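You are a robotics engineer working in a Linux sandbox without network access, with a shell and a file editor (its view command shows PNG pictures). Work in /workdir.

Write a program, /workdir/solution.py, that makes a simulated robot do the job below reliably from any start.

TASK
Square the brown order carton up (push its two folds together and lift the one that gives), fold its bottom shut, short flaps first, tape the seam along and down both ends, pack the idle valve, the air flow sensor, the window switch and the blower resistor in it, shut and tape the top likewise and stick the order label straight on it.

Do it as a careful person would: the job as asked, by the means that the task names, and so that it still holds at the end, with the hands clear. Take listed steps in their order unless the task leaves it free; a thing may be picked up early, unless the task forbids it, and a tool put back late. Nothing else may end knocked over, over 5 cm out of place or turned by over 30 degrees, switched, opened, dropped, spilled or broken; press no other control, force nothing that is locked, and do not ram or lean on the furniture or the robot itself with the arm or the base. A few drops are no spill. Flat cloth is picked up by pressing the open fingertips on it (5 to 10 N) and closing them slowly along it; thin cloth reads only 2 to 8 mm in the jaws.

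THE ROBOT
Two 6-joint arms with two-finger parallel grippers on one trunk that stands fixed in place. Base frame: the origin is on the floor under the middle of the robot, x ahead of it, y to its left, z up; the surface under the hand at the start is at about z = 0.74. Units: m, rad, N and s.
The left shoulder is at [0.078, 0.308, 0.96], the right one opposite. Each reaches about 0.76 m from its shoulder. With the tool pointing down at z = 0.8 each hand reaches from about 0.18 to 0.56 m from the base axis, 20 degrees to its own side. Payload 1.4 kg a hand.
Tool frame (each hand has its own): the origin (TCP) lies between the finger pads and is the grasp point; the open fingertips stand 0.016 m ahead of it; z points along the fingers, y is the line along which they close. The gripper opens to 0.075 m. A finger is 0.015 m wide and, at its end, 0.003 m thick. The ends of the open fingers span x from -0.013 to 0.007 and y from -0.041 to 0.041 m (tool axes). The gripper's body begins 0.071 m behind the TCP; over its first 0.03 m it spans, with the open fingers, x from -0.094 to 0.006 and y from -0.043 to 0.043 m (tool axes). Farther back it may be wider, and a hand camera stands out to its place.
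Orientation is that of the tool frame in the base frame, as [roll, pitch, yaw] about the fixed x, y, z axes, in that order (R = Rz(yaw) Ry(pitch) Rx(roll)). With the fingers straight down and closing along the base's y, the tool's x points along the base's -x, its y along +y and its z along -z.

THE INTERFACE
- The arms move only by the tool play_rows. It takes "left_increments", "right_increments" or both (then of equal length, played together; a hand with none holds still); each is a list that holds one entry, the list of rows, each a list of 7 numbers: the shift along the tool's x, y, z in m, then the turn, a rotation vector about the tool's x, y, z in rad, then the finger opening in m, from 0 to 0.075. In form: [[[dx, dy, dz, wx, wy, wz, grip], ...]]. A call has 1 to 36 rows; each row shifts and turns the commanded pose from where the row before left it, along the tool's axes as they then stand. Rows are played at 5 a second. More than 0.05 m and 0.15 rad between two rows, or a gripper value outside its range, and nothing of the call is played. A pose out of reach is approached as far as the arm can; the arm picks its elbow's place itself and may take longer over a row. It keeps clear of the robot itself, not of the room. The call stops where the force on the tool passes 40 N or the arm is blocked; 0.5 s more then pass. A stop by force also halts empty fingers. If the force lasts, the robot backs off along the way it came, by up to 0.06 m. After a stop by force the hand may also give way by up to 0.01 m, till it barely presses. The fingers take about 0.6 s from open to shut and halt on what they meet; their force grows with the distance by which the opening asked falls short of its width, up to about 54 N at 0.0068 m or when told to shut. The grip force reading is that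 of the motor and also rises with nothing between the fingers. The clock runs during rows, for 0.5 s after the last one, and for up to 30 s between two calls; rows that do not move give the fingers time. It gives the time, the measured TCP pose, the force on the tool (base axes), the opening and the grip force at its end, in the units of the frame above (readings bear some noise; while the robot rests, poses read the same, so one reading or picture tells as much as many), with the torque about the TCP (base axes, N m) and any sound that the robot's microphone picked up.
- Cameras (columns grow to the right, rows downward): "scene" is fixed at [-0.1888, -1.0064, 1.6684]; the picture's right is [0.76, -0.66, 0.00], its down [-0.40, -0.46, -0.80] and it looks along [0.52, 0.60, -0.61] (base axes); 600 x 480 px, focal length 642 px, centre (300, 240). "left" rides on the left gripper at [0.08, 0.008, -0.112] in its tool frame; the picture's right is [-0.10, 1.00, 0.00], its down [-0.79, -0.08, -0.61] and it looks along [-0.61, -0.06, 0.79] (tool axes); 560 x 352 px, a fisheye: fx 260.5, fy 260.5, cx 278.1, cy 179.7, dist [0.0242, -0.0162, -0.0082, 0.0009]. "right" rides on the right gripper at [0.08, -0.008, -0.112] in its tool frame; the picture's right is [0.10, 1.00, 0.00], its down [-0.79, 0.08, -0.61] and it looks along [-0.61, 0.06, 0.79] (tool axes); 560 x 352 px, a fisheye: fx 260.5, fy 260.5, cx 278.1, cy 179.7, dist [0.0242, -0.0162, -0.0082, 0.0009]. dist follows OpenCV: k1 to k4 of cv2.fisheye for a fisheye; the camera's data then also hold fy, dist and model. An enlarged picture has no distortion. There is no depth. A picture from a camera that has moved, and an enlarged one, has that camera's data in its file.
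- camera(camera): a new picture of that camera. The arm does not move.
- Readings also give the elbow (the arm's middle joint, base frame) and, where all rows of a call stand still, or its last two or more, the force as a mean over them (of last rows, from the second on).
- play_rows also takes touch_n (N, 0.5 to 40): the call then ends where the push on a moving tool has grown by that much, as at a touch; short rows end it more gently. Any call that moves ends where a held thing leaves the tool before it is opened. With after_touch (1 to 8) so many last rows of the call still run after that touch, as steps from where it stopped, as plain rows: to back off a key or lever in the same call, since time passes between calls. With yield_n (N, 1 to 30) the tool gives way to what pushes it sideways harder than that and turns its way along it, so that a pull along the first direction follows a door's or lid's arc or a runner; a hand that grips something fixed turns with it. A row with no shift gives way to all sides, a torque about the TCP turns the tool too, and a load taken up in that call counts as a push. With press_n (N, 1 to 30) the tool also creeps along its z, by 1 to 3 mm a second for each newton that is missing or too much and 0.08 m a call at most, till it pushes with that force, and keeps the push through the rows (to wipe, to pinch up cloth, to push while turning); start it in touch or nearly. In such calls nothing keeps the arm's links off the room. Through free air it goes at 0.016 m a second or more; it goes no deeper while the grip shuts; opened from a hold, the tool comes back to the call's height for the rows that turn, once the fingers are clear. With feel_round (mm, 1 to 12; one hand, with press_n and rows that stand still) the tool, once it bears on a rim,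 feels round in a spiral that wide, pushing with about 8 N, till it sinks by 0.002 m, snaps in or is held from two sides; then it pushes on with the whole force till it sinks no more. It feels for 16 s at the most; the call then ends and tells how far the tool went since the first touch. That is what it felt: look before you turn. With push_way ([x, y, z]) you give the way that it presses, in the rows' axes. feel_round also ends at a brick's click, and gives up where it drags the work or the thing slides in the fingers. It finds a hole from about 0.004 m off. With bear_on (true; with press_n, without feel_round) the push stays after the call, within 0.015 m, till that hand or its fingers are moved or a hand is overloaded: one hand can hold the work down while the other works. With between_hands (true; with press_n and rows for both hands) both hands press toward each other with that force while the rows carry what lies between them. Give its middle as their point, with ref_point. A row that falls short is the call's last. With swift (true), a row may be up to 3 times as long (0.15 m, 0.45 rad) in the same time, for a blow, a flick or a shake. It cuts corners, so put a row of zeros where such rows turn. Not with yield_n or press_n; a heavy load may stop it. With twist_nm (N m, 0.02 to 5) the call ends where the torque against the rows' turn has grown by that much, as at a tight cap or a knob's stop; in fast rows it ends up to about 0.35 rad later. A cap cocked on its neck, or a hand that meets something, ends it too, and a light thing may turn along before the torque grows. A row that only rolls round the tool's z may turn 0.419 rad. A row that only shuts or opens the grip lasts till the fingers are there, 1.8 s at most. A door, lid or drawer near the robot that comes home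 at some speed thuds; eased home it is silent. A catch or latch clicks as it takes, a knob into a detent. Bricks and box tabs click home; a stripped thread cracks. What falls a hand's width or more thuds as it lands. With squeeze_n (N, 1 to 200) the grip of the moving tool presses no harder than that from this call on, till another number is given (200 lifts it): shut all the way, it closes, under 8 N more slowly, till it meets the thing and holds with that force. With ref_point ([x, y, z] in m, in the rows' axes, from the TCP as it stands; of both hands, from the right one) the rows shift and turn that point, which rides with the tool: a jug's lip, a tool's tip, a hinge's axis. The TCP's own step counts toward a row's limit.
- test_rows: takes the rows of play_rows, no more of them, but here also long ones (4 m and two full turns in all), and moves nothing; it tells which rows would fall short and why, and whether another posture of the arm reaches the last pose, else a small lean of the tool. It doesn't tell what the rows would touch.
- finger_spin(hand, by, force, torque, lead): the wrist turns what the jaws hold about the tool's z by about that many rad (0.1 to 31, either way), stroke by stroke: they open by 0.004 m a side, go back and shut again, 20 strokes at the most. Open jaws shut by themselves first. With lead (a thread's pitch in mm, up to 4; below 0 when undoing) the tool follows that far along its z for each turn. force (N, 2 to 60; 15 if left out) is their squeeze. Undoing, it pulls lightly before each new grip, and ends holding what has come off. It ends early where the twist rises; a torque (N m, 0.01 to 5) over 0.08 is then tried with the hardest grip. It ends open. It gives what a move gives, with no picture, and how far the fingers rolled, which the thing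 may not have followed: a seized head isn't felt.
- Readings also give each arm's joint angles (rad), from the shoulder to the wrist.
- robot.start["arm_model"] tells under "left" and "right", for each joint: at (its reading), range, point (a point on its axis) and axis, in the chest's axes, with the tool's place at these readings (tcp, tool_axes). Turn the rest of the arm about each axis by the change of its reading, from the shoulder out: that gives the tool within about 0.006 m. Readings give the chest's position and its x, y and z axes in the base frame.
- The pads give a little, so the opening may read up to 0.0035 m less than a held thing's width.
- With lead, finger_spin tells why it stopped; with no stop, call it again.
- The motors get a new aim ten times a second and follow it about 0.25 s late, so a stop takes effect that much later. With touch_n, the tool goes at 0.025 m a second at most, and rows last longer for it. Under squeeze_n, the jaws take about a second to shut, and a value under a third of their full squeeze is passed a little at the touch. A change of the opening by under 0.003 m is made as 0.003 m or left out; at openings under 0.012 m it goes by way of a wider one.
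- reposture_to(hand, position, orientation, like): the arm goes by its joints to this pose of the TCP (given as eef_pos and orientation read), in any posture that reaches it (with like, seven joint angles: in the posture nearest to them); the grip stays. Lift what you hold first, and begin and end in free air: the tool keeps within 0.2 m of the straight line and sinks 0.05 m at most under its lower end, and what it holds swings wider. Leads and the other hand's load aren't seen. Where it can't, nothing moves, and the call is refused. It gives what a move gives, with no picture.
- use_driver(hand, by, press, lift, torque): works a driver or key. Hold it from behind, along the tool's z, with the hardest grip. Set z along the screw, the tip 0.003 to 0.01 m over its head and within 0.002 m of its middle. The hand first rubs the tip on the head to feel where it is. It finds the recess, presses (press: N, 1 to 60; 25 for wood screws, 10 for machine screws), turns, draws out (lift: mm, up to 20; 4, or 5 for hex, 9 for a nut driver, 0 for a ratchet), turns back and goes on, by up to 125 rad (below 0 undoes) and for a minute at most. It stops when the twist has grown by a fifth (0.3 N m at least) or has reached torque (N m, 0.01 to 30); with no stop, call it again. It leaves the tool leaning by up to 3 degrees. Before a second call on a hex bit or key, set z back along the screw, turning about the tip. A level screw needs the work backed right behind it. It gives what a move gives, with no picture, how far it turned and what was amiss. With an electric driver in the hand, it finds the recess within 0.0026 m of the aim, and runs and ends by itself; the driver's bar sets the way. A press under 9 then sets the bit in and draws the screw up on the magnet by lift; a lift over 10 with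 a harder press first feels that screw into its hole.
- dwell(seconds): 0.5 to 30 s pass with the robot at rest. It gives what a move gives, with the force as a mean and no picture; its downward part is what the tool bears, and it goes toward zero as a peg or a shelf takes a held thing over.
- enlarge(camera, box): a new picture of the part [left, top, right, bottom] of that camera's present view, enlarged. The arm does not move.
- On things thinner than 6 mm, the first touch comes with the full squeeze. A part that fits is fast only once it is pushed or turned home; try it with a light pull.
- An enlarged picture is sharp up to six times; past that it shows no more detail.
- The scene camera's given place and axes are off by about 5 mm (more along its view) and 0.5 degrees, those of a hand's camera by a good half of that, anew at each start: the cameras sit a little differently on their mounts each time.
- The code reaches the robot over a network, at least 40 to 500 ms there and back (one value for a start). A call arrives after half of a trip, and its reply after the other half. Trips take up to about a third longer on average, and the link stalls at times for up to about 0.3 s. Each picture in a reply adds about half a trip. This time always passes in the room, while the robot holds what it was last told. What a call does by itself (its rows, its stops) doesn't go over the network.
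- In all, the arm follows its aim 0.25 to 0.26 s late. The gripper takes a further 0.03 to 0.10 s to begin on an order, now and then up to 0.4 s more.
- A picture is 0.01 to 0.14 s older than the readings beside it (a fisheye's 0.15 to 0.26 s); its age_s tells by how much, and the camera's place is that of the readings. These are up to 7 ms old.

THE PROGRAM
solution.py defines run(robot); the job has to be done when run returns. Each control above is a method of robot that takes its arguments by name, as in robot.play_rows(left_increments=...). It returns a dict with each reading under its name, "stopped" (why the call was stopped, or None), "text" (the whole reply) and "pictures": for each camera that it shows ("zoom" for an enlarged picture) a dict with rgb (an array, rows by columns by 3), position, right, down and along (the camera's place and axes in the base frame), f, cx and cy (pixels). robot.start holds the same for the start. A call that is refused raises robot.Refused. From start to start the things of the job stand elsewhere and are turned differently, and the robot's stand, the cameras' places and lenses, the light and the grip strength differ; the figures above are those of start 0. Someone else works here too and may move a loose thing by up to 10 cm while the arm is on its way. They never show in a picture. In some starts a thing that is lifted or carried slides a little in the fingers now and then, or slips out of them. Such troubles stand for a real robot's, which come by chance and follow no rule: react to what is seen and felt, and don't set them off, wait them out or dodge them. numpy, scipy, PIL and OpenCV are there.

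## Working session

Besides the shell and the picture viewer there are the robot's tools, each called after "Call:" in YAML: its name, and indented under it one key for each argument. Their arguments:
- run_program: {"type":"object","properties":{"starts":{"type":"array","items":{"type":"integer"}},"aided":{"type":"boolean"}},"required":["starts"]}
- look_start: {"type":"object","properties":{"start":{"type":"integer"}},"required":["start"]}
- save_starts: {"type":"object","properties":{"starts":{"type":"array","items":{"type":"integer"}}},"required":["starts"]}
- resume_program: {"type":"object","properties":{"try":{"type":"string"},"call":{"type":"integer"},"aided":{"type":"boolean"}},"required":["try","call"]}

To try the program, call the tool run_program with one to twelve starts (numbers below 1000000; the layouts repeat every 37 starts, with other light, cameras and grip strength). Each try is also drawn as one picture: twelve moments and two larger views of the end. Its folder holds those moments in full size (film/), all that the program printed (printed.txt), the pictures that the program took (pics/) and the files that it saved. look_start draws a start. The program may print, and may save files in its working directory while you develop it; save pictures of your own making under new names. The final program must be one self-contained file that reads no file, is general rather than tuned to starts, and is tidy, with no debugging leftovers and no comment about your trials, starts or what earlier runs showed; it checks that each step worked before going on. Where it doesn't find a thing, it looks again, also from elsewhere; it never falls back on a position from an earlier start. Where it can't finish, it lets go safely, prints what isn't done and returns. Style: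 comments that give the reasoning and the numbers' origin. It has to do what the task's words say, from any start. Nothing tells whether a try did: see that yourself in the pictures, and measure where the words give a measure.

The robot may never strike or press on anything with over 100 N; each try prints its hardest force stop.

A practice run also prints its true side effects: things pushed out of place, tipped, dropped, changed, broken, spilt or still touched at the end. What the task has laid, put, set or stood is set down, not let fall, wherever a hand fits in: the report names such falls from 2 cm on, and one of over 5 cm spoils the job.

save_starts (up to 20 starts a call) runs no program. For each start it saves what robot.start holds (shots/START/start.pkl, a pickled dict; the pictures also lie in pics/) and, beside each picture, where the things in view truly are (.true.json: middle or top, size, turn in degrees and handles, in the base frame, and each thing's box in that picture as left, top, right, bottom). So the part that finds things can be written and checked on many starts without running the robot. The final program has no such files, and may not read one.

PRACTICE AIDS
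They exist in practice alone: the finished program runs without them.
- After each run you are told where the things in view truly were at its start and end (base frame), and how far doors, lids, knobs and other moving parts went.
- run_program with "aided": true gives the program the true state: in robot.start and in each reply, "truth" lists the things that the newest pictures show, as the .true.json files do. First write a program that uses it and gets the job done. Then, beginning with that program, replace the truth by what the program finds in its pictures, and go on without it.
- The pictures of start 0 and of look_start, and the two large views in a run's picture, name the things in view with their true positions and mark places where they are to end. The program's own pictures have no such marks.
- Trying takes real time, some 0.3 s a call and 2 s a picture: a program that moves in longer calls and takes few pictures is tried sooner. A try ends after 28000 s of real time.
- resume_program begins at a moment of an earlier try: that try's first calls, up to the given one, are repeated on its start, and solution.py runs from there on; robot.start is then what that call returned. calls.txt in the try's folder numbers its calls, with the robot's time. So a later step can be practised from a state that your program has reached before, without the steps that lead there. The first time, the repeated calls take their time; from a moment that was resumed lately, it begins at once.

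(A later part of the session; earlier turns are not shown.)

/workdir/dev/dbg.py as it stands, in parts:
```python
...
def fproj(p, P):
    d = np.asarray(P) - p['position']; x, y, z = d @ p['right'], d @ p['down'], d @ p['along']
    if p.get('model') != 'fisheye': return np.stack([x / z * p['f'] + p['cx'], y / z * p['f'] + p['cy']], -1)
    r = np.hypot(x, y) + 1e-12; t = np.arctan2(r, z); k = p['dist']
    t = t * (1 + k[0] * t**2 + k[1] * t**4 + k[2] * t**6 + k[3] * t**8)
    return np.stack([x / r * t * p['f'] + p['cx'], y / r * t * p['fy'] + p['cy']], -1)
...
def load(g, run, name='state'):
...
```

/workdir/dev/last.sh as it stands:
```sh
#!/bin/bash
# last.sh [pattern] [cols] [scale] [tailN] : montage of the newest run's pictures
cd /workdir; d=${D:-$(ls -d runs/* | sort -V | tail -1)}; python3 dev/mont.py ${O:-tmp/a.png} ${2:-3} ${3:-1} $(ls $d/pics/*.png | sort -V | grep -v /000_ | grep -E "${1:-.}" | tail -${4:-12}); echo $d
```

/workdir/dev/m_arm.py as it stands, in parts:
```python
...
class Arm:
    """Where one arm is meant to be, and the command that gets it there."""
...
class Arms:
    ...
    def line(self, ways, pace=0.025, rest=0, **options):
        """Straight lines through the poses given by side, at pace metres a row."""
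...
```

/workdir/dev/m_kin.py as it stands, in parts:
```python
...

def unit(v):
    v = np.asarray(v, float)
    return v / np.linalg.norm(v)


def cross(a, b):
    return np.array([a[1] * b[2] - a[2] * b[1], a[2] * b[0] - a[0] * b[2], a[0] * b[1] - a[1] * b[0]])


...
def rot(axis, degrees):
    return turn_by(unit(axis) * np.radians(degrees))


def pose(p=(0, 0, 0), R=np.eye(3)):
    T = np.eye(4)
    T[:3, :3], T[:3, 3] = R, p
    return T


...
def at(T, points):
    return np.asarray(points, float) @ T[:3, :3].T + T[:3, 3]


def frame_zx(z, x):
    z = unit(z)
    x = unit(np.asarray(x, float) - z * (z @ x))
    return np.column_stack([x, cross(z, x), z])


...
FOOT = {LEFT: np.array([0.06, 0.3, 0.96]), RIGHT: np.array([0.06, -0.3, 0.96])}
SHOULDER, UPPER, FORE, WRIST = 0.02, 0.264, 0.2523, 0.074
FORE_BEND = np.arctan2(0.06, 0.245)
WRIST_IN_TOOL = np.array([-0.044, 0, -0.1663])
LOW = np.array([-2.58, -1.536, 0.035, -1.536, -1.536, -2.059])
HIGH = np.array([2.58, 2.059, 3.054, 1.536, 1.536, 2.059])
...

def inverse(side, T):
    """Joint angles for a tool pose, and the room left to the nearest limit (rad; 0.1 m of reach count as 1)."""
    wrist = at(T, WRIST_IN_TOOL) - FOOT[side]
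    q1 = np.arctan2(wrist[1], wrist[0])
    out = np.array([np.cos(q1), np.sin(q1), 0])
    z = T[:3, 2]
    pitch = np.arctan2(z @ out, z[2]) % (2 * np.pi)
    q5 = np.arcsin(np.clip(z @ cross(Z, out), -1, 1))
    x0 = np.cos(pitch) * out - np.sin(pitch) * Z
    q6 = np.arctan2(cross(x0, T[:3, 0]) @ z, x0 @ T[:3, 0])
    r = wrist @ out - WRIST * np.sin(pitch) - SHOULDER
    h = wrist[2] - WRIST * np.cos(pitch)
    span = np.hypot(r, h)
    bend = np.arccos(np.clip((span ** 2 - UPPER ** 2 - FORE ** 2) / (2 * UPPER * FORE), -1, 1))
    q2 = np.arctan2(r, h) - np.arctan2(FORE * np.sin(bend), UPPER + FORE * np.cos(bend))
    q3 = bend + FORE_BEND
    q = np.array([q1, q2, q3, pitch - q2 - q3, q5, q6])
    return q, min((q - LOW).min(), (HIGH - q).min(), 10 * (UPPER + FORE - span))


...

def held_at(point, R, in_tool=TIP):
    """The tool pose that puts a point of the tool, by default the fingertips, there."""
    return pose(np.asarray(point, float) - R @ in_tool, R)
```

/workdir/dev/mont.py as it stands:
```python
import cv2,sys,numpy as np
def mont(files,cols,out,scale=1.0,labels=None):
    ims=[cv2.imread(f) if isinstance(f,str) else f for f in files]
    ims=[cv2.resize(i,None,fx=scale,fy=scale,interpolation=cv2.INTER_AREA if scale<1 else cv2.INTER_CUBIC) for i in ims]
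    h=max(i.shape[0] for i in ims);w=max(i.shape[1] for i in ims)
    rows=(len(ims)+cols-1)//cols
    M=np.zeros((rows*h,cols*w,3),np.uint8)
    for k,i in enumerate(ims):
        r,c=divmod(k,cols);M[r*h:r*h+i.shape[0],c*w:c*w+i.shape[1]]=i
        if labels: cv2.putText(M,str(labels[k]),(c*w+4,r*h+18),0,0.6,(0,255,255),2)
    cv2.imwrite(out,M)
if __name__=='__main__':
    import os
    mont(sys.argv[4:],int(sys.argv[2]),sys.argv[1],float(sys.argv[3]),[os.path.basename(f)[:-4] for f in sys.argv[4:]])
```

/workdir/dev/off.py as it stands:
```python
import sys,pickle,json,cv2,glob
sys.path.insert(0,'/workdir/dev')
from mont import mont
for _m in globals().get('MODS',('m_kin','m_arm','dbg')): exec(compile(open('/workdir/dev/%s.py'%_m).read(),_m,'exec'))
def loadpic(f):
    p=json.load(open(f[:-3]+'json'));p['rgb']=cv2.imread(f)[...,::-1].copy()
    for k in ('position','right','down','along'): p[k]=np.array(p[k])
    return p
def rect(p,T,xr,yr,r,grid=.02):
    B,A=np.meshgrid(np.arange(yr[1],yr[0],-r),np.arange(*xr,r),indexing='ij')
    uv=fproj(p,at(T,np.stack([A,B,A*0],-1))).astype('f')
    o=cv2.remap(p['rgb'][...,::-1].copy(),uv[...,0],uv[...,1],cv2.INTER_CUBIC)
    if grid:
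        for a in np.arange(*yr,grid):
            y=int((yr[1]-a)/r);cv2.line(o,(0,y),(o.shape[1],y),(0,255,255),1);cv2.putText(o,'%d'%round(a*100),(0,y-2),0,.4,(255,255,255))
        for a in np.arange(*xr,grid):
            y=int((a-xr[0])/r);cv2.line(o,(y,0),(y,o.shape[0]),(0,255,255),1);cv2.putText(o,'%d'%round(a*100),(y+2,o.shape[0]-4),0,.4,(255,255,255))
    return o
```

Call:
resume_program:
  try: "020_start12"
  call: 46
  aided: true

```text
start 12: the program ran to its end; ended at 80 s after 22 calls; force stops 0; side effects: wj carton left is still touched; wj carton left bottom is still touched; wj tape gun is still touched; picture: runs/021_start12/film.png
truly, at the start (base frame, m): idle valve middle [0.483, 0.214, 0.759], turned 80.0 degrees; brown order carton inside top [0.418, 0.004, 0.829], turned -80.0 degrees; air flow sensor middle [0.234, 0.353, 0.754], turned 81.0 degrees; window switch middle [0.346, 0.389, 0.756], turned 45.0 degrees; blower resistor middle [0.275, 0.27, 0.756], turned 174.0 degrees; order label middle [0.566, 0.279, 0.816], turned -80.0 degrees; brown order carton front bottom flap middle [0.37, -0.005, 0.743], turned to 0.0 degrees (shut 90.0, open 0.0); brown order carton left bottom flap middle [0.367, 0.03, 0.749], turned to 0.0 degrees (shut 90.0, open 0.0); brown order carton back bottom flap middle [0.4, -0.172, 0.752], turned to 0.0 degrees (shut 90.0, open 0.0); brown order carton left wall middle [0.456, 0.046, 0.749], turned to 2.0 degrees (shut 90.0, open 0.0); brown order carton right bottom flap middle [0.41, -0.206, 0.746], turned to -0.0 degrees (shut 90.0, open 0.0); brown order carton back wall middle [0.492, -0.155, 0.752], turned to 178.0 degrees (shut 90.0, open 0.0); brown order carton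 right wall middle [0.498, -0.19, 0.746], turned to 2.0 degrees (shut 90.0, open 0.0); brown order carton left top flap middle [0.544, 0.062, 0.749], turned to 0.0 degrees (shut 90.0, open 0.0); brown order carton front top flap middle [0.554, 0.028, 0.743], turned to 0.0 degrees (shut 90.0, open 0.0); label feeder middle [0.592, 0.284, 0.778], turned -80.0 degrees
truly, at the end (base frame, m): idle valve middle [0.483, 0.214, 0.759], turned 80.0 degrees; brown order carton inside top [0.426, -0.001, 0.829], turned -81.0 degrees; air flow sensor middle [0.234, 0.353, 0.754], turned 81.0 degrees; window switch middle [0.346, 0.389, 0.756], turned 45.0 degrees; blower resistor middle [0.275, 0.27, 0.756], turned 174.0 degrees; order label middle [0.566, 0.279, 0.816], turned -80.0 degrees; brown order carton left wall middle [0.465, 0.04, 0.749], turned to 2.0 degrees (shut 90.0, open 0.0); brown order carton left bottom flap middle [0.376, 0.027, 0.749], turned to 0.2 degrees (shut 90.0, open 0.0); red tape gun middle [0.357, -0.204, 0.91], turned 13.0 degrees; brown order carton front bottom flap middle [0.377, -0.008, 0.743], turned to -0.0 degrees (shut 90.0, open 0.0); brown order carton left top flap middle [0.554, 0.054, 0.749], turned to 0.0 degrees (shut 90.0, open 0.0); brown order carton front top flap middle [0.563, 0.019, 0.743], turned to 0.0 degrees (shut 90.0, open 0.0); brown order carton back bottom flap middle [0.402, -0.176, 0.752], turned to 0.4 degrees (shut 90.0, open 0.0); brown order carton right bottom flap middle [0.411, -0.211, 0.746], turned to -0.1 degrees (shut 90.0, open 0.0); brown order carton back wall middle [0.495, -0.162, 0.752], turned to 178.0 degrees (shut 90.0, open 0.0); brown order carton right wall middle [0.5, -0.197, 0.746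], turned to 2.0 degrees (shut 90.0, open 0.0)
truly, parts that move: brown order carton front bottom flap turns from 90 (shut) to 0 (open) degrees: 0 at the start, 0 to 0 on the way, -0 at the end; brown order carton left bottom flap turns from 90 (shut) to 0 (open) degrees: 0 at the start, 0 to 0.2 on the way, 0.2 at the end; brown order carton back bottom flap turns from 90 (shut) to 0 (open) degrees: 0 at the start, 0 to 0.5 on the way, 0.4 at the end; brown order carton left wall turns from 90 (shut) to 0 (open) degrees: 2 at the start, 2 to 2 on the way, 2 at the end; brown order carton right bottom flap turns from 90 (shut) to 0 (open) degrees: -0 at the start, -0.1 to -0 on the way, -0.1 at the end; brown order carton back wall turns from 90 (shut) to 0 (open) degrees: 178 at the start, 178 to 178 on the way, 178 at the end; brown order carton right wall turns from 90 (shut) to 0 (open) degrees: 2 at the start, 2 to 2 on the way, 2 at the end; brown order carton left top flap turns from 90 (shut) to 0 (open) degrees: 0 at the start, 0 to 0 on the way, 0 at the end
press right t=47.4 aim [ 0.5   -0.1    0.765] err mm [-8.4  0.  -0.5] dq [-0.2 -0.4  0.8  0.5  0.4  0.6] F [-0.4 -2.2 15.6] gap 0.0218 58.0
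lay right t=53.0 aim [ 0.4315 -0.1146  0.765 ] err mm [ 8.2 -1.7  0.1] dq [-0.2 -0.2  0.7 -2.1 -0.1 -0.3] F [4.7 0.1 7.7] gap 0.0218 57.8
lift right t=55.5 aim [ 0.4217 -0.1166  0.795 ] err mm [-8.2 -3.1 -2.7] dq [-0.2 -0.6  1.   0.8 -0.3 -0.3] F [ 0.  1. -7.] gap 0.0218 58.2
['idle valve', 'inside', 'air flow sensor', 'window switch', 'blower resistor', 'order label', 'left wall', 'left bottom flap', 'red tape gun', 'front bottom flap', 'left top flap', 'front top flap', 'back wall', 'back bottom flap', 'label feeder', 'right bottom flap', 'right wall']
press right t=59.6 aim [ 0.46  -0.14   0.765] err mm [-0.5 -0.8  3.1] dq [-0.4 -0.3  0.2  0.4  0.5 -0.3] F [ 2.  -1.1 12.1] gap 0.0218 57.9
lay right t=64.9 aim [ 0.3903 -0.1461  0.765 ] err mm [30.1  3.8  3.4] dq [-0.1 -0.7 -0.5 -3.5  1.1 -1.7] F [6.1 0.4 7.5] gap 0.0218 58.5
lift right t=67.4 aim [ 0.3803 -0.147   0.795 ] err mm [-1.3 -6.7 -5.8] dq [-0.1 -0.1  0.6 -0.1 -1.4 -1.4] F [ 0.7 -0.7 -6.9] gap 0.0218 57.5
['idle valve', 'inside', 'air flow sensor', 'window switch', 'blower resistor', 'order label', 'left wall', 'left bottom flap', 'red tape gun', 'front bottom flap', 'left top flap', 'front top flap', 'back wall', 'back bottom flap', 'label feeder', 'right bottom flap', 'right wall', 'back top flap']
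press right t=72.2 aim [ 0.52  -0.16   0.765] err mm [-10.7   2.2  -3.6] dq [-0.4  0.1  1.   1.1  0.8 -0.5] F [-1.2  2.1  9.4] gap 0.0218 57.8
lay right t=77.8 aim [ 0.4524 -0.1781  0.765 ] err mm [-5.5  1.3 -2. ] dq [-0.1 -0.1  0.5  0.2  0.3  0.9] F [4.7 0.4 3.2] gap 0.0218 58.0
lift right t=80.3 aim [ 0.4427 -0.1807  0.795 ] err mm [-2.4 -5.1 -5.8] dq [-0.2  0.2 -0.6  1.  -1.7 -0.2] F [-0.2  1.4 -6.4] gap 0.0218 58.0
['idle valve', 'inside', 'air flow sensor', 'window switch', 'blower resistor', 'order label', 'left wall', 'left bottom flap', 'red tape gun', 'front bottom flap', 'left top flap', 'front top flap', 'back wall', 'back bottom flap', 'label feeder', 'right bottom flap', 'right wall', 'back top flap']
```

```bash
cd /workdir && dev/last.sh zoom 3 .7 12
```

```text
runs/021_start12
```

View /workdir/tmp/a.png

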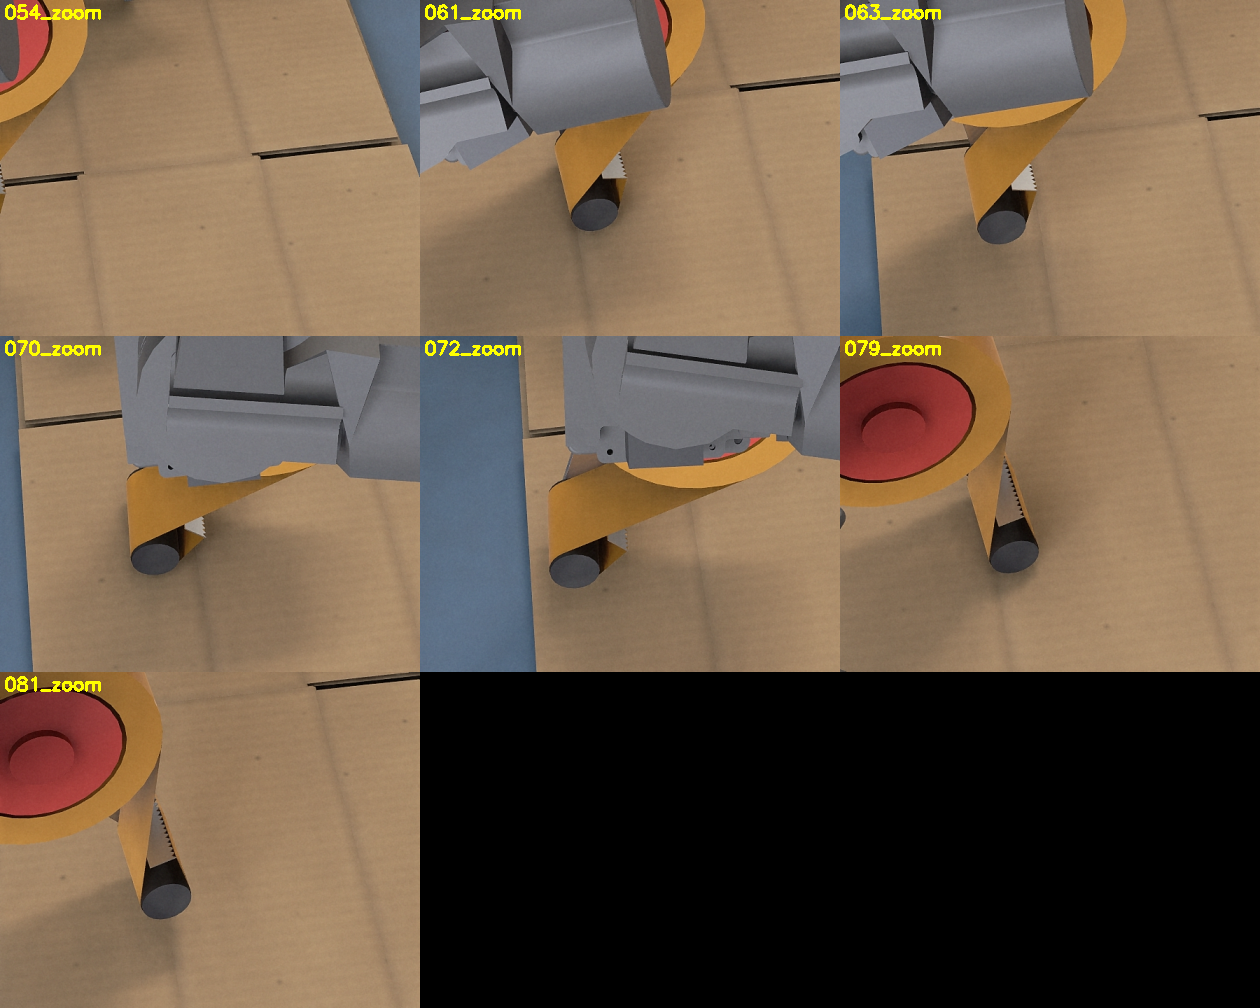

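```bash
cd /workdir && cat > dev/lay.py <<'E'
def layout(s):
    T={}
    for c in ('scene','left','right'):
        for t in json.load(open('/workdir/shots/%d/pics/000_%s.true.json'%(s,c)))['things']: T[t['name'].replace('brown order carton ','')]=t
    return T
def carton_true(T):
    i=T['inside']; R=rot(Z,i['yaw']); return pose(np.array(i['top'])+.0445*R[:,1]-.089*Z,R)
E
cat > tmp/t.py <<'E'
exec(open('dev/off.py').read()); exec(open('dev/lay.py').read())
ims=[]
for s in range(37):
    T=layout(s); C=carton_true(T); p=loadpic('shots/%d/pics/000_scene.png'%s)
    r=.004
    o=rect(p,pose([0,0,C[2,3]],rot(Z,-90)),(-.7,.9),(0,1.0),r,0)
    px=lambda P:(int((-P[1]+.7)/r),int((1.0-P[0])/r))
    def box(F,x0,x1,y0,y1,col): cv2.polylines(o,[np.array([px(q) for q in at(F,[[x0,y0,0],[x1,y0,0],[x1,y1,0],[x0,y1,0]])])],True,col,1)
    box(C,-.12,.29,-.135,.135,(0,255,255))
    for k,t in T.items():
        if 'size' in t and 'centre' in t:
            a,b=t['size'][0]/2,t['size'][1]/2; box(pose(t['centre'],rot(Z,t['yaw'])),-a,a,-b,b,(255,0,255))
    for y in (.3,-.3): cv2.circle(o,px([.06,y]),4,(0,255,0),-1); cv2.circle(o,px([.06,y]),int(.6/r),(0,255,0),1)
    cv2.drawMarker(o,px([.4,0]),(0,0,255),0,12)
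    ims.append(o)
mont(ims[:20],4,'tmp/a.png',1,list(range(20)));mont(ims[20:],4,'tmp/b.png',1,list(range(20,37)))
E
python3 tmp/t.py
```

```text
(no output)
```

View /workdir/tmp/a.png

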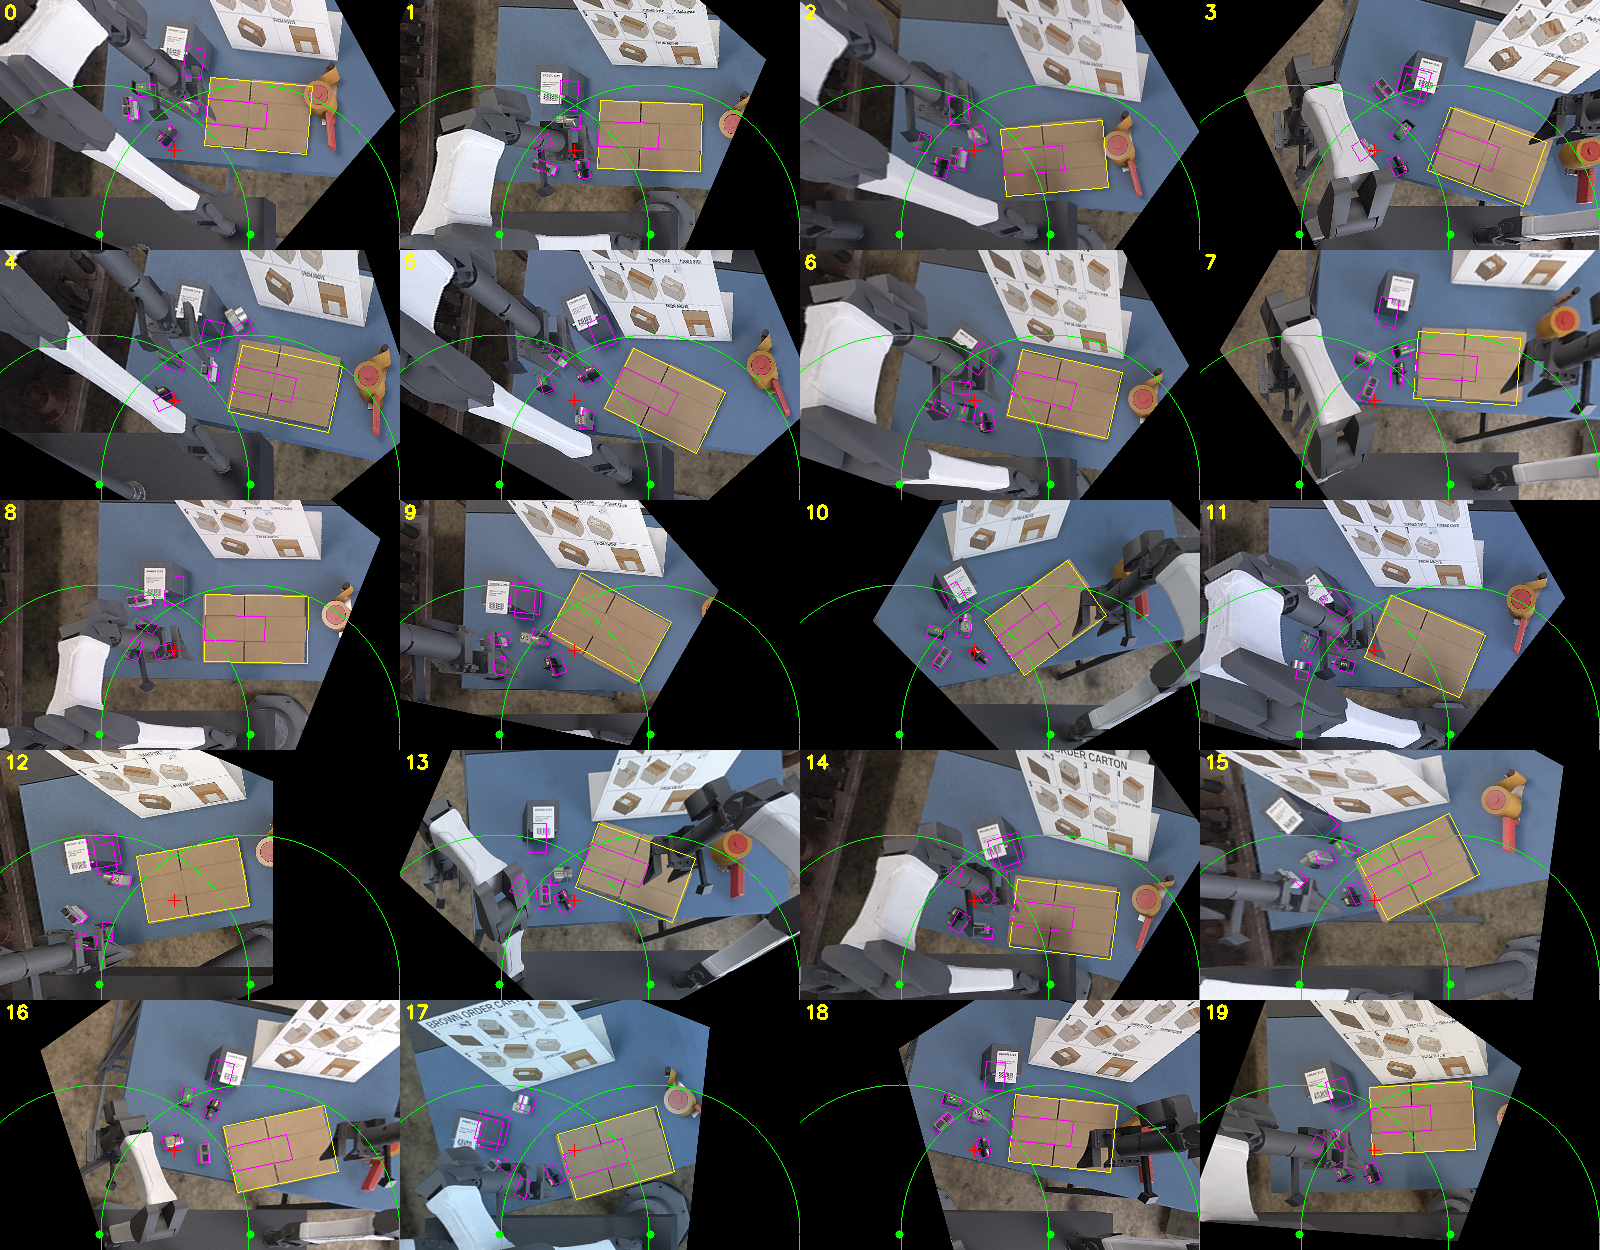

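View /workdir/tmp/b.png

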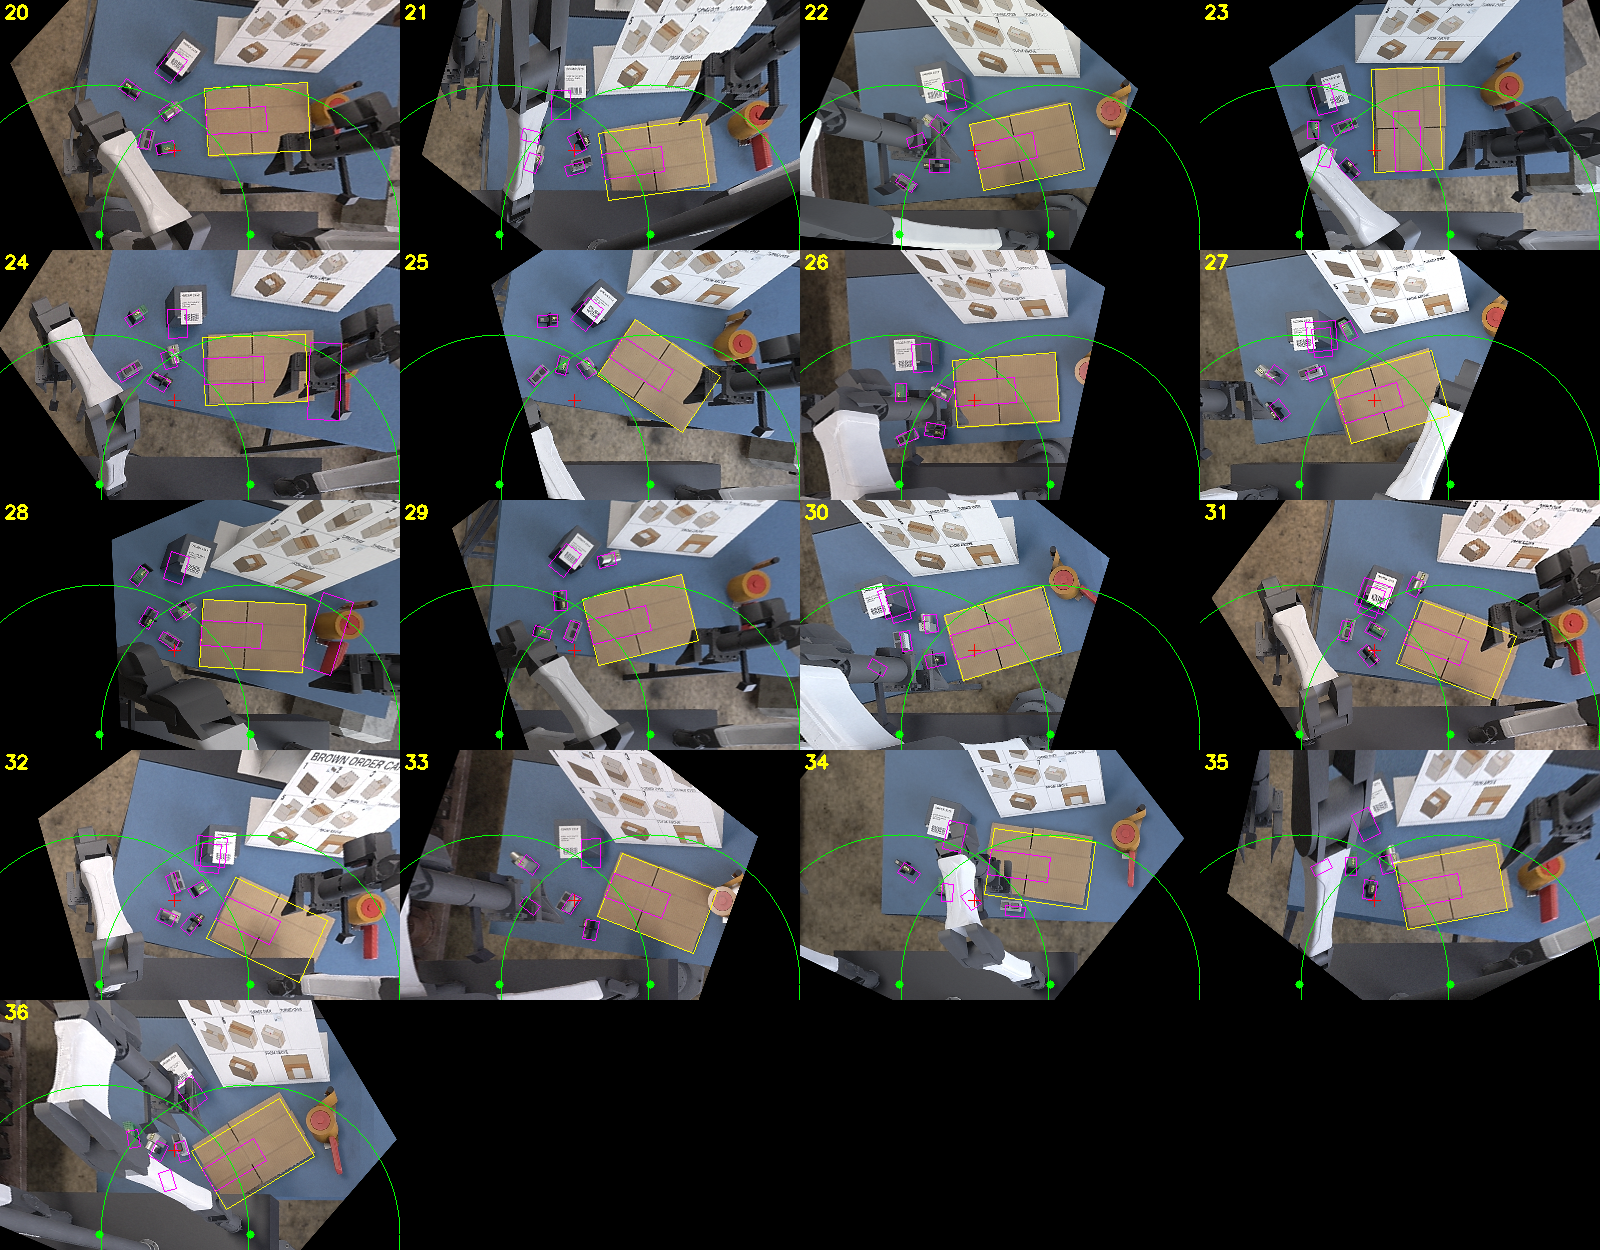

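```bash
cd /workdir && python3 - <<'E'
s=open('dev/m_kin.py').read()
i=s.index('def inverse(side, T):'); j=s.index('def held_at')
s=s[:i]+'''def arm_plane(q1):
    """Unit vectors along and across the upright plane that the arm works in."""
    zero = np.zeros_like(q1)
    return np.stack([np.cos(q1), np.sin(q1), zero], -1), np.stack([-np.sin(q1), np.cos(q1), zero], -1)


def inverse(side, T):
    """Joint angles for one tool pose or many, and the room left to the nearest limit (rad; 0.1 m of reach is 1)."""
    x, z = T[..., :3, 0], T[..., :3, 2]
    wrist = T[..., :3, :3] @ WRIST_IN_TOOL + T[..., :3, 3] - FOOT[side]
    q1 = np.arctan2(wrist[..., 1], wrist[..., 0])
    out, across = arm_plane(q1)
    pitch = np.arctan2(dot(z, out), z[..., 2]) % (2 * np.pi)
    q5 = np.arcsin(np.clip(dot(z, across), -1, 1))
    x0 = np.cos(pitch)[..., None] * out - np.sin(pitch)[..., None] * Z
    q6 = np.arctan2(dot(cross(x0, x), z), dot(x0, x))
    r = dot(wrist, out) - WRIST * np.sin(pitch) - SHOULDER
    h = wrist[..., 2] - WRIST * np.cos(pitch)
    span = np.hypot(r, h)
    bend = np.arccos(np.clip((span ** 2 - UPPER ** 2 - FORE ** 2) / (2 * UPPER * FORE), -1, 1))
    q2 = np.arctan2(r, h) - np.arctan2(FORE * np.sin(bend), UPPER + FORE * np.cos(bend))
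    q3 = bend + FORE_BEND
    q = np.stack([q1, q2, q3, pitch - q2 - q3, q5, q6], -1)
    return q, np.minimum(np.minimum(q - LOW, HIGH - q).min(-1), 10 * (UPPER + FORE - span))


def skeleton(side, q):
    """Tool pose, and a point and the axis of each joint, for one set of joint angles or many."""
    q = np.asarray(q, float)
    out, across = arm_plane(q[..., 0])
    q2, q3, q4, q5, q6 = (q[..., k, None] for k in range(1, 6))

    def lean(angle):
        return np.sin(angle) * out + np.cos(angle) * Z

    pitch = q2 + q3 + q4
    shoulder = FOOT[side] + SHOULDER * out
    elbow = shoulder + UPPER * lean(q2)
    cuff = elbow + FORE * lean(q2 + q3 - FORE_BEND)
    wrist = cuff + WRIST * lean(pitch)
    z = np.cos(q5) * lean(pitch) + np.sin(q5) * across
    x0 = lean(pitch + np.pi / 2)
    x = np.cos(q6) * x0 + np.sin(q6) * cross(z, x0)
    R = np.stack([x, cross(z, x), z], -1)
    points = np.stack([FOOT[side] + 0 * out, shoulder, elbow, cuff, wrist, wrist], -2)
    axes = np.stack([Z + 0 * out, across, across, across, -x0, z], -2)
    return pose(wrist - R @ WRIST_IN_TOOL, R), points, axes


def forward(side, q):
    return skeleton(side, q)[0]


def lever(side, q, point):
    """How a point of the tool moves with each joint (6 x 3)."""
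    T, points, axes = skeleton(side, q)
    return cross(axes, at(T, point) - points)


'''+s[j:]
s=s.replace('''def unit(v):
    v = np.asarray(v, float)
    return v / np.linalg.norm(v)


def cross(a, b):
    return np.array([a[1] * b[2] - a[2] * b[1], a[2] * b[0] - a[0] * b[2], a[0] * b[1] - a[1] * b[0]])
''','''def length(v):
    return np.linalg.norm(v, axis=-1)


def unit(v):
    v = np.asarray(v, float)
    return v / (length(v)[..., None] + 1e-12)


def dot(a, b):
    return (np.asarray(a) * b).sum(-1)


def cross(a, b):
    a, b = np.asarray(a), np.asarray(b)
    return a[..., [1, 2, 0]] * b[..., [2, 0, 1]] - a[..., [2, 0, 1]] * b[..., [1, 2, 0]]
''').replace('''    T = np.eye(4)
    T[:3, :3], T[:3, 3] = R, p
''','''    T = np.zeros(np.broadcast_shapes(np.shape(p)[:-1], np.shape(R)[:-2]) + (4, 4))
    T[..., :3, :3], T[..., :3, 3], T[..., 3, 3] = R, p, 1
''').replace('''    x = unit(np.asarray(x, float) - z * (z @ x))
    return np.column_stack([x, cross(z, x), z])''','''    x = unit(x - z * dot(z, x)[..., None])
    return np.stack([x, cross(z, x), z + 0 * x], -1)''')
open('dev/m_kin.py','w').write(s)
E
cat > dev/m_body.py <<'E'

# ------------------------------------------------------------------ what may collide
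# The arm and hand are a set of balls, everything else is boxes.

# One finger: x, distance outward from its pad, z and radius. It is a triangular
# plate, straight along its +x edge and thickening towards the palm.
FINGER = np.array([[0.000, 0.000, 0.010, 0.006], [-0.008, 0.001, -0.006, 0.009], [-0.003, 0.006, -0.026, 0.010],
                   [-0.031, 0.006, -0.026, 0.011], [-0.008, 0.012, -0.053, 0.016], [-0.045, 0.012, -0.053, 0.018],
                   [-0.078, 0.010, -0.063, 0.016]])
# Palm, motor, camera stalk and camera: x, y, z and radius.
PALM = np.array([[-0.044, 0, -0.092, 0.049], [-0.044, 0, -0.135, 0.036], [0.010, 0, -0.138, 0.014],
                 [0.048, 0, -0.132, 0.014], [0.088, 0, -0.125, 0.028]])


def hand_balls(opening):
    fingers = [(FINGER + [0, opening / 2, 0, 0]) * [1, sign, 1, 1] for sign in (1, -1)]
    return np.vstack([np.stack(fingers, 1).reshape(-1, 4), PALM])


def body_balls(side, q, opening, load=np.zeros((0, 4))):
    """Centres (... x n x 3) and radii of the balls of hand, load and arm; the two fingertips come first."""
    T, points, axes = skeleton(side, q)
    riding = np.vstack([hand_balls(opening), load])
    shoulder, elbow, cuff, wrist = (points[..., k, :] for k in range(1, 5))
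    # The forearm is cranked: it leaves the elbow 0.06 m off the joint.
    chord = unit(cuff - elbow)
    crank = cuff - 0.245 * (np.cos(FORE_BEND) * chord + np.sin(FORE_BEND) * cross(axes[..., 1, :], chord))
    links = [(wrist, 0.04), (wrist + 0.062 * axes[..., 4, :], 0.044), (cuff, 0.048), (elbow, 0.06)]
    links += [(cuff + t * (crank - cuff), 0.042) for t in (0.2, 0.4, 0.6, 0.8, 1.0)]
    links += [(shoulder + t * (elbow - shoulder), 0.048) for t in (0.0, 0.25, 0.5, 0.75)]
    centres = np.concatenate([riding[:, :3] @ np.swapaxes(T[..., :3, :3], -1, -2) + T[..., None, :3, 3],
                              np.stack([centre for centre, _ in links], -2)], -2)
    return centres, np.concatenate([riding[:, 3], [radius for _, radius in links]])


class Box:
    """A box, given by a frame and its lowest and highest corner in that frame."""

    def __init__(self, frame, low, high):
        self.frame = frame @ pose((np.asarray(low) + high) / 2)
        self.half = (np.asarray(high) - low) / 2

    def distance(self, points):
        """Below 0 inside."""
        beyond = np.abs((points - self.frame[:3, 3]) @ self.frame[:3, :3]) - self.half
        return length(np.maximum(beyond, 0)) + np.minimum(beyond.max(-1), 0)

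    def corners(self):
        return at(self.frame, np.array([[x, y, z] for x in (-1, 1) for y in (-1, 1) for z in (-1, 1)]) * self.half)


# The beam that carries both arms, and the post under it.
TRUNK = [Box(pose(), (-0.1, -0.42, 0.83), (0.16, 0.42, 0.893)), Box(pose(), (-0.08, -0.08, 0), (0.08, 0.08, 0.83))]
E
cat >> dev/lay.py <<'E'
def drawbox(o,p,b,col=(0,255,0),k=1):
    c=fproj(p,b.corners())*k
    for i in range(8):
        for j in (1,2,4):
            if not i&j: cv2.line(o,tuple(int(v) for v in c[i]),tuple(int(v) for v in c[i|j]),col,1,cv2.LINE_AA)
def drawballs(o,p,c,r,col=(0,255,255),k=1):
    for P,q in zip(c,r):
        d=(P-p['position'])@p['along']
        if d>.02: cv2.circle(o,tuple(int(v) for v in fproj(p,P)*k),int(q/d*p['f']*k),col,1,cv2.LINE_AA)
E
cat > tmp/t.py <<'E'
MODS=('m_kin','m_arm','m_body','dbg','lay');exec(open('dev/off.py').read())
ims=[]
for s in (0,7,10,20,23,31):
    st=pickle.load(open('shots/%d/start.pkl'%s,'rb'));p=loadpic('shots/%d/pics/000_scene.png'%s);o=p['rgb'][...,::-1].copy()
    for h in SIDES:
        a=Arm(h,st); drawballs(o,p,*body_balls(h,a.q,.075))
    for b in TRUNK: drawbox(o,p,b)
    ims.append(o)
mont(ims,3,'tmp/a.png',1)
E
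python3 tmp/t.py
```

```text
(no output)
```

View /workdir/tmp/a.png

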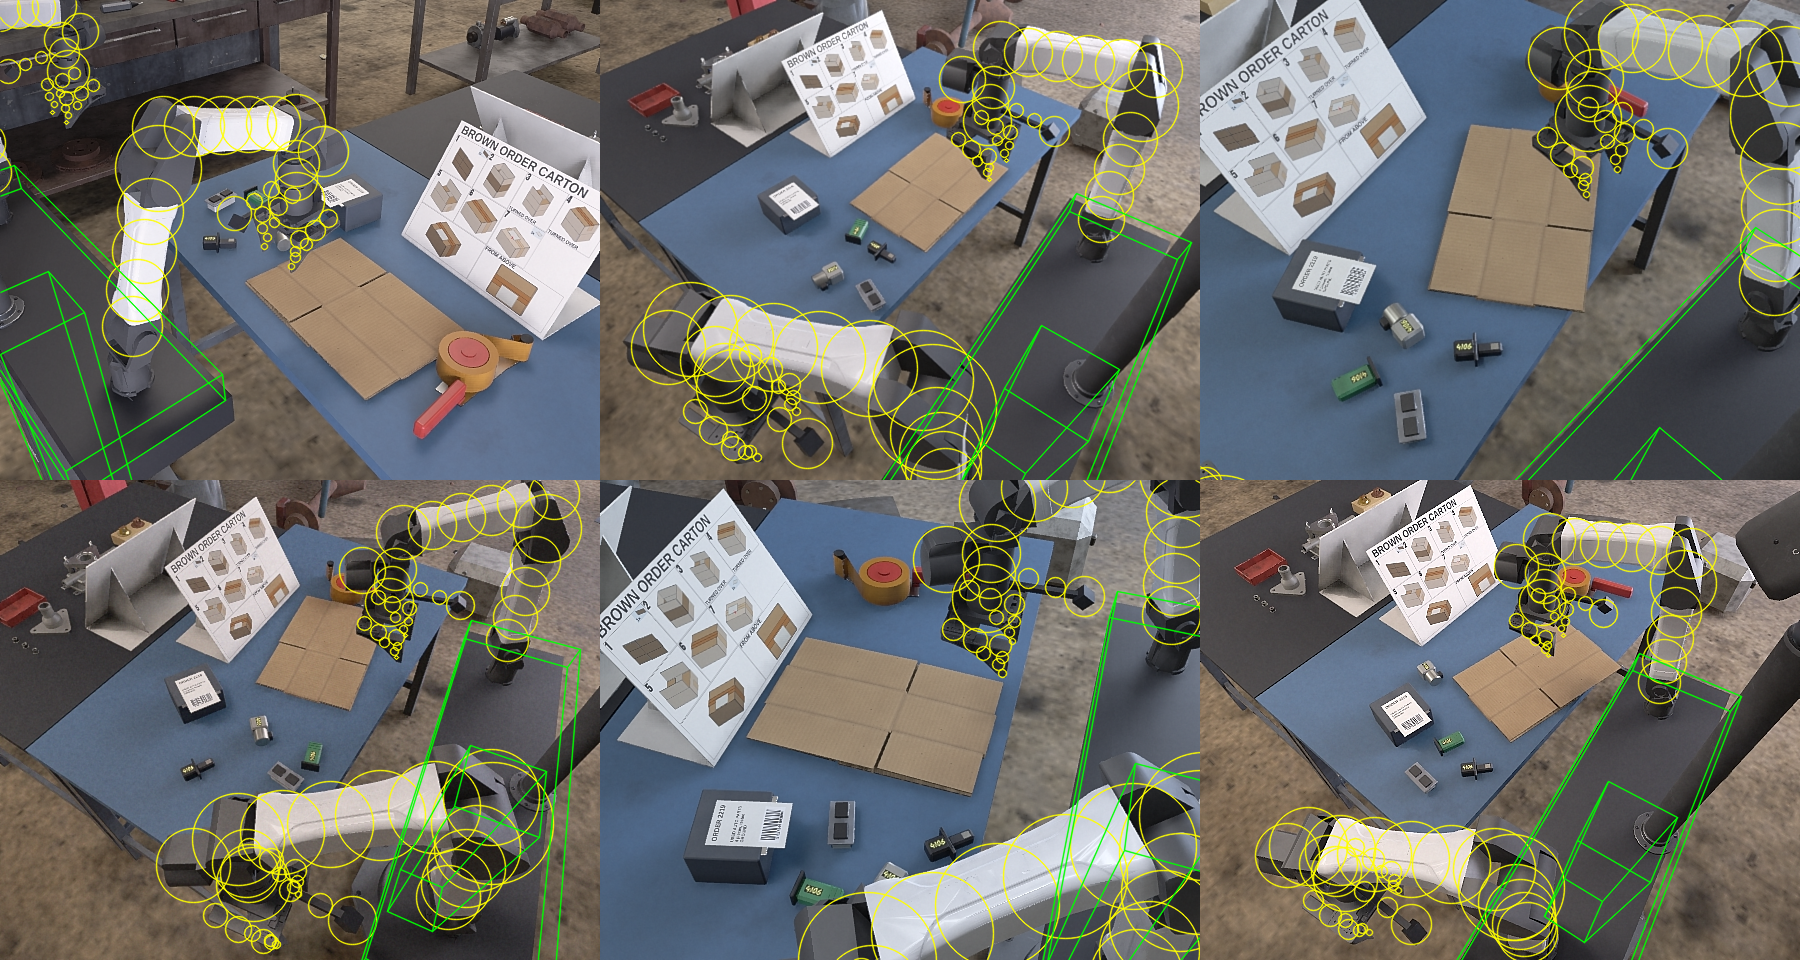

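```bash
cd /workdir && cat >> dev/lay.py <<'E'
def tri(obs):
    A=np.zeros((3,3));b=np.zeros(3)
    for p,(u,v) in obs:
        d=unit(p['along']+p['right']*(u-p['cx'])/p['f']+p['down']*(v-p['cy'])/p['f']);M=np.eye(3)-np.outer(d,d);A+=M;b+=M@p['position']
    return np.linalg.solve(A,b)
def hitz(p,uv,z):
    d=unit(p['along']+p['right']*(uv[0]-p['cx'])/p['f']+p['down']*(uv[1]-p['cy'])/p['f']);return p['position']+d*(z-p['position'][2])/d[2]
S=lambda s:loadpic('/workdir/shots/%d/pics/000_scene.png'%s)
E
cat > tmp/t.py <<'E'
MODS=('m_kin','m_arm','m_body','dbg','lay');exec(open('dev/off.py').read())
c=tri([(S(0),(233,397)),(S(7),(468,208)),(S(20),(463,157)),(S(31),(431,188)),(S(23),(505,128))]);print(c)
print(hitz(S(7),(487,383),c[2]),hitz(S(0),(5,312),c[2]),hitz(S(7),(575,240),c[2]))
for s,pts in ((20,[(229,182),(298,113),(164,64),(258,17)]),(31,[(252,165),(324,100),(192,66),(287,20)])):
    z=carton_true(layout(s))[2,3];p=S(s);a,b=hitz(p,pts[0],z),hitz(p,pts[1],z);print(a,b,length(a-b))
    u=unit(b-a);v=cross(Z,u)
    f=lambda x:np.r_[fproj(p,a+x[0]*v+x[1]*Z)-pts[2],fproj(p,b+x[0]*v+x[1]*Z)-pts[3]]
    r=least_squares(f,[.1,.25]);print(r.x,r.fun)
E
python3 tmp/t.py; sed -n '/^def run/,/^import os/p' runs/017_start12/solution.py; sed -n '/^def run/,/^import os/p' runs/012_start12/solution.py; cat runs/012_start12/printed.txt | cut -c1-190
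```

```text
[ 0.1683 -0.4257  0.8351]
[-0.0391 -0.0159  0.8351] [-0.0331  0.0135  0.8351] [-0.0789 -0.473   0.8351]
[ 0.7462 -0.1587  0.742 ] [ 0.6976 -0.5283  0.742 ] 0.372739839629319
[0.1409 0.2981] [ 1.6994  7.4075 -2.5572 -8.0827]
[ 0.6776 -0.2993  0.749 ] [ 0.6438 -0.6806  0.749 ] 0.382768193029217
[0.1709 0.2496] [ 3.6638  6.8443 -4.3854 -7.6177]
def run(robot):
    g=Rig(robot); C=g.load('/workdir/runs/012_start12/state.pkl')['C']; u,v=C[:3,0],C[:3,1]
    tp=lambda h:(at(inv(C),at(g.meas(h),[0,0,.016]))*1000).round(1)
    RR=frame_zy(-u-Z*1.3+v*.6,-u)
    arc=lambda a,r=.172:tip(at(C,[.108+r*np.cos(np.radians(a)),0,.006+r*np.sin(np.radians(a))]),RR)
    g.go(right=[arc(70,.165),arc(90)],step=.01,push={'right':-5*Z-u});angles(g)
    RL=g.aim['left'][:3,:3]
    g.go(left=[tip(at(C,[-.14,0,.03]),RL),tip(at(C,[-.2,-.06,.09]),RL),tip(at(C,[-.3,-.1,.2]),RL)]);angles(g)
    g.go(right=[arc(105),arc(120),arc(135)],step=.01,push={'right':-4*Z-u});angles(g);print(tp('right'),g.force('right'))
    g.go(right=[arc(145)],step=.01);angles(g);print(tp('right'),g.force('right'))
    g.take(robot.dwell(seconds=30));angles(g)
    g.go(right=[arc(130,.18)],step=.01,push={'right':0*u})
    for a in (110,95,80,65): g.go(right=arc(a,.178),step=.01);angles(g)
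    g.go(right=arc(55,.25),step=.01);angles(g)
    g.save(C=C)
import os as _os, sys as _sys, threading as _th
def run(robot):
    g=Rig(robot)
    t=g.truth['inside']; Rc=rot(Z,t['yaw']); u,v=Rc[:,0],Rc[:,1]
    zt=t['top'][2]-.089
    C=pose(np.array([*t['top'][:2],zt])+.0445*v,Rc)
    tp=lambda h:(at(inv(C),at(g.meas(h),[0,0,.016]))*1000).round(1)
    RL=frame_zy(u-Z*2+.7*v,-u); RR=frame_zy(-u-Z*1.7+.6*v,-u)
    g.go(left=tip(at(C,[-.135,0,.12]),RL),right=tip(at(C,[.31,0,.12]),RR),grips={'left':0,'right':0})
    g.go(left=tip(at(C,[-.128,0.005,.003]),RL),right=tip(at(C,[.31,0,-.004]),RR),step=.015)
    z0=tp('right')[2]/1000; print(tp('left'),tp('right'),g.force('left'),g.force('right'))
    hh=.011
    g.go(right=[tip(at(C,[.305,0,z0+hh]),RR),tip(at(C,[.28,0,z0+hh]),RR)],step=.005)
    print('h',hh,tp('right'))
    for f in (5,10,15,20,25):
        g.go(right=tip(at(C,[.278,0,z0+hh+.02*(f>5)]),RR),left=g.aim['left'],hold=4,step=.004,push={'right':-f*u,'left':f*u*.7-Z*f*.3})
        print(f,tp('left'),tp('right'),g.force('right'));angles(g)
        if g.truth['left wall']['now']>7: break
    for a in (20,35,50,70,90,50):
        r=.165
        g.go(right=tip(at(C,[.112+r*np.cos(np.radians(a)),0,z0+r*np.sin(np.radians(a))]),frame_zy(-u-Z*1.7*(1-a/200)+v*.6,-u)),left=g.aim['left'],step=.01,push={'right':-3*u,'left':0*u})
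        print(a,tp('left'),tp('right'),g.force('right'));angles(g)
    g.save(C=C)
import os as _os, sys as _sys, threading as _th
[-131.    -2.5    6.9] [310.4  -4.5   3.9] [-3.6  3.4 13. ] [-1.8 -0.7  7.2]
h 0.011 [281.3  -2.1  10.8]
5 [-129.9   -2.9    7.1] [273.   -3.1  11.3] [ 7.3 -5.3 -2.6]
   t=9.9 bbf=0 fbf=0 lbf=0 rbf=-0 btf=0 ftf=0 ltf=0 bw=178 lw=2 None None None
10 [-128.9   -3.1    7.3] [270.2  -7.2  32.7] [ 2.9 -8.7 -3.4]
   t=12.6 bbf=0 fbf=0 lbf=0 rbf=-0 btf=0 ftf=0 ltf=0 bw=178 lw=2 None None None
15 [-127.5   -3.3    7.3] [267.1  -6.8  35. ] [  3.  -13.7  -2.4]
   t=14.3 bbf=0 fbf=0 lbf=0 rbf=-0 btf=0 ftf=0 ltf=0 bw=170 lw=10 None None None
20 [-130.8   -2.5    7. ] [269.6  -5.8  55.1] [ 7.2 -5.3 -1.1]
   t=15.6 bbf=0 fbf=-0 lbf=0 rbf=-0 btf=0 ftf=0 ltf=0 bw=173 lw=7 None None None
35 [-130.8   -2.5    7. ] [262.7  -0.8  92.4] [ 6.7 -7.5  1. ]
   t=17.2 bbf=0 fbf=-0 lbf=0 rbf=-0 btf=0 ftf=-0 ltf=0 bw=173 lw=7 None None None
50 [-131.    -2.4    6.9] [251.4  16.1 131.8] [ 8.2 -9.7  1.5]
   t=18.9 bbf=0 fbf=-0 lbf=0 rbf=-0 btf=0 ftf=-0 ltf=0 rtf=-0 bw=173 lw=7 None None None
70 [-130.9   -2.4    7. ] [167.9   7.7 166.8] [ 6.8 -4.   1.2]
   t=20.8 bbf=-0 fbf=0 lbf=-0 rbf=0 ftf=-0 ltf=0 rtf=-0 bw=111 lw=69 rw=69 None None None
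90 [-131.2   -2.3    6.9] [112.9   2.9 179.3] [ 6.4 -5.4  2.2]
   t=22.7 bbf=-0 fbf=0 lbf=-0 rbf=0 ftf=-0 ltf=0 rtf=-0 bw=92 lw=88 rw=88 None None None
50 [-131.1   -2.3    6.9] [211.2   7.3 140. ] [-5.6 -1.   2.4]
   t=25.8 bbf=-0 fbf=0 lbf=-0 rbf=0 ftf=0 ltf=0 rtf=-0 bw=128 lw=52 rw=52 None None None
SAVED state.pkl after call 21
```

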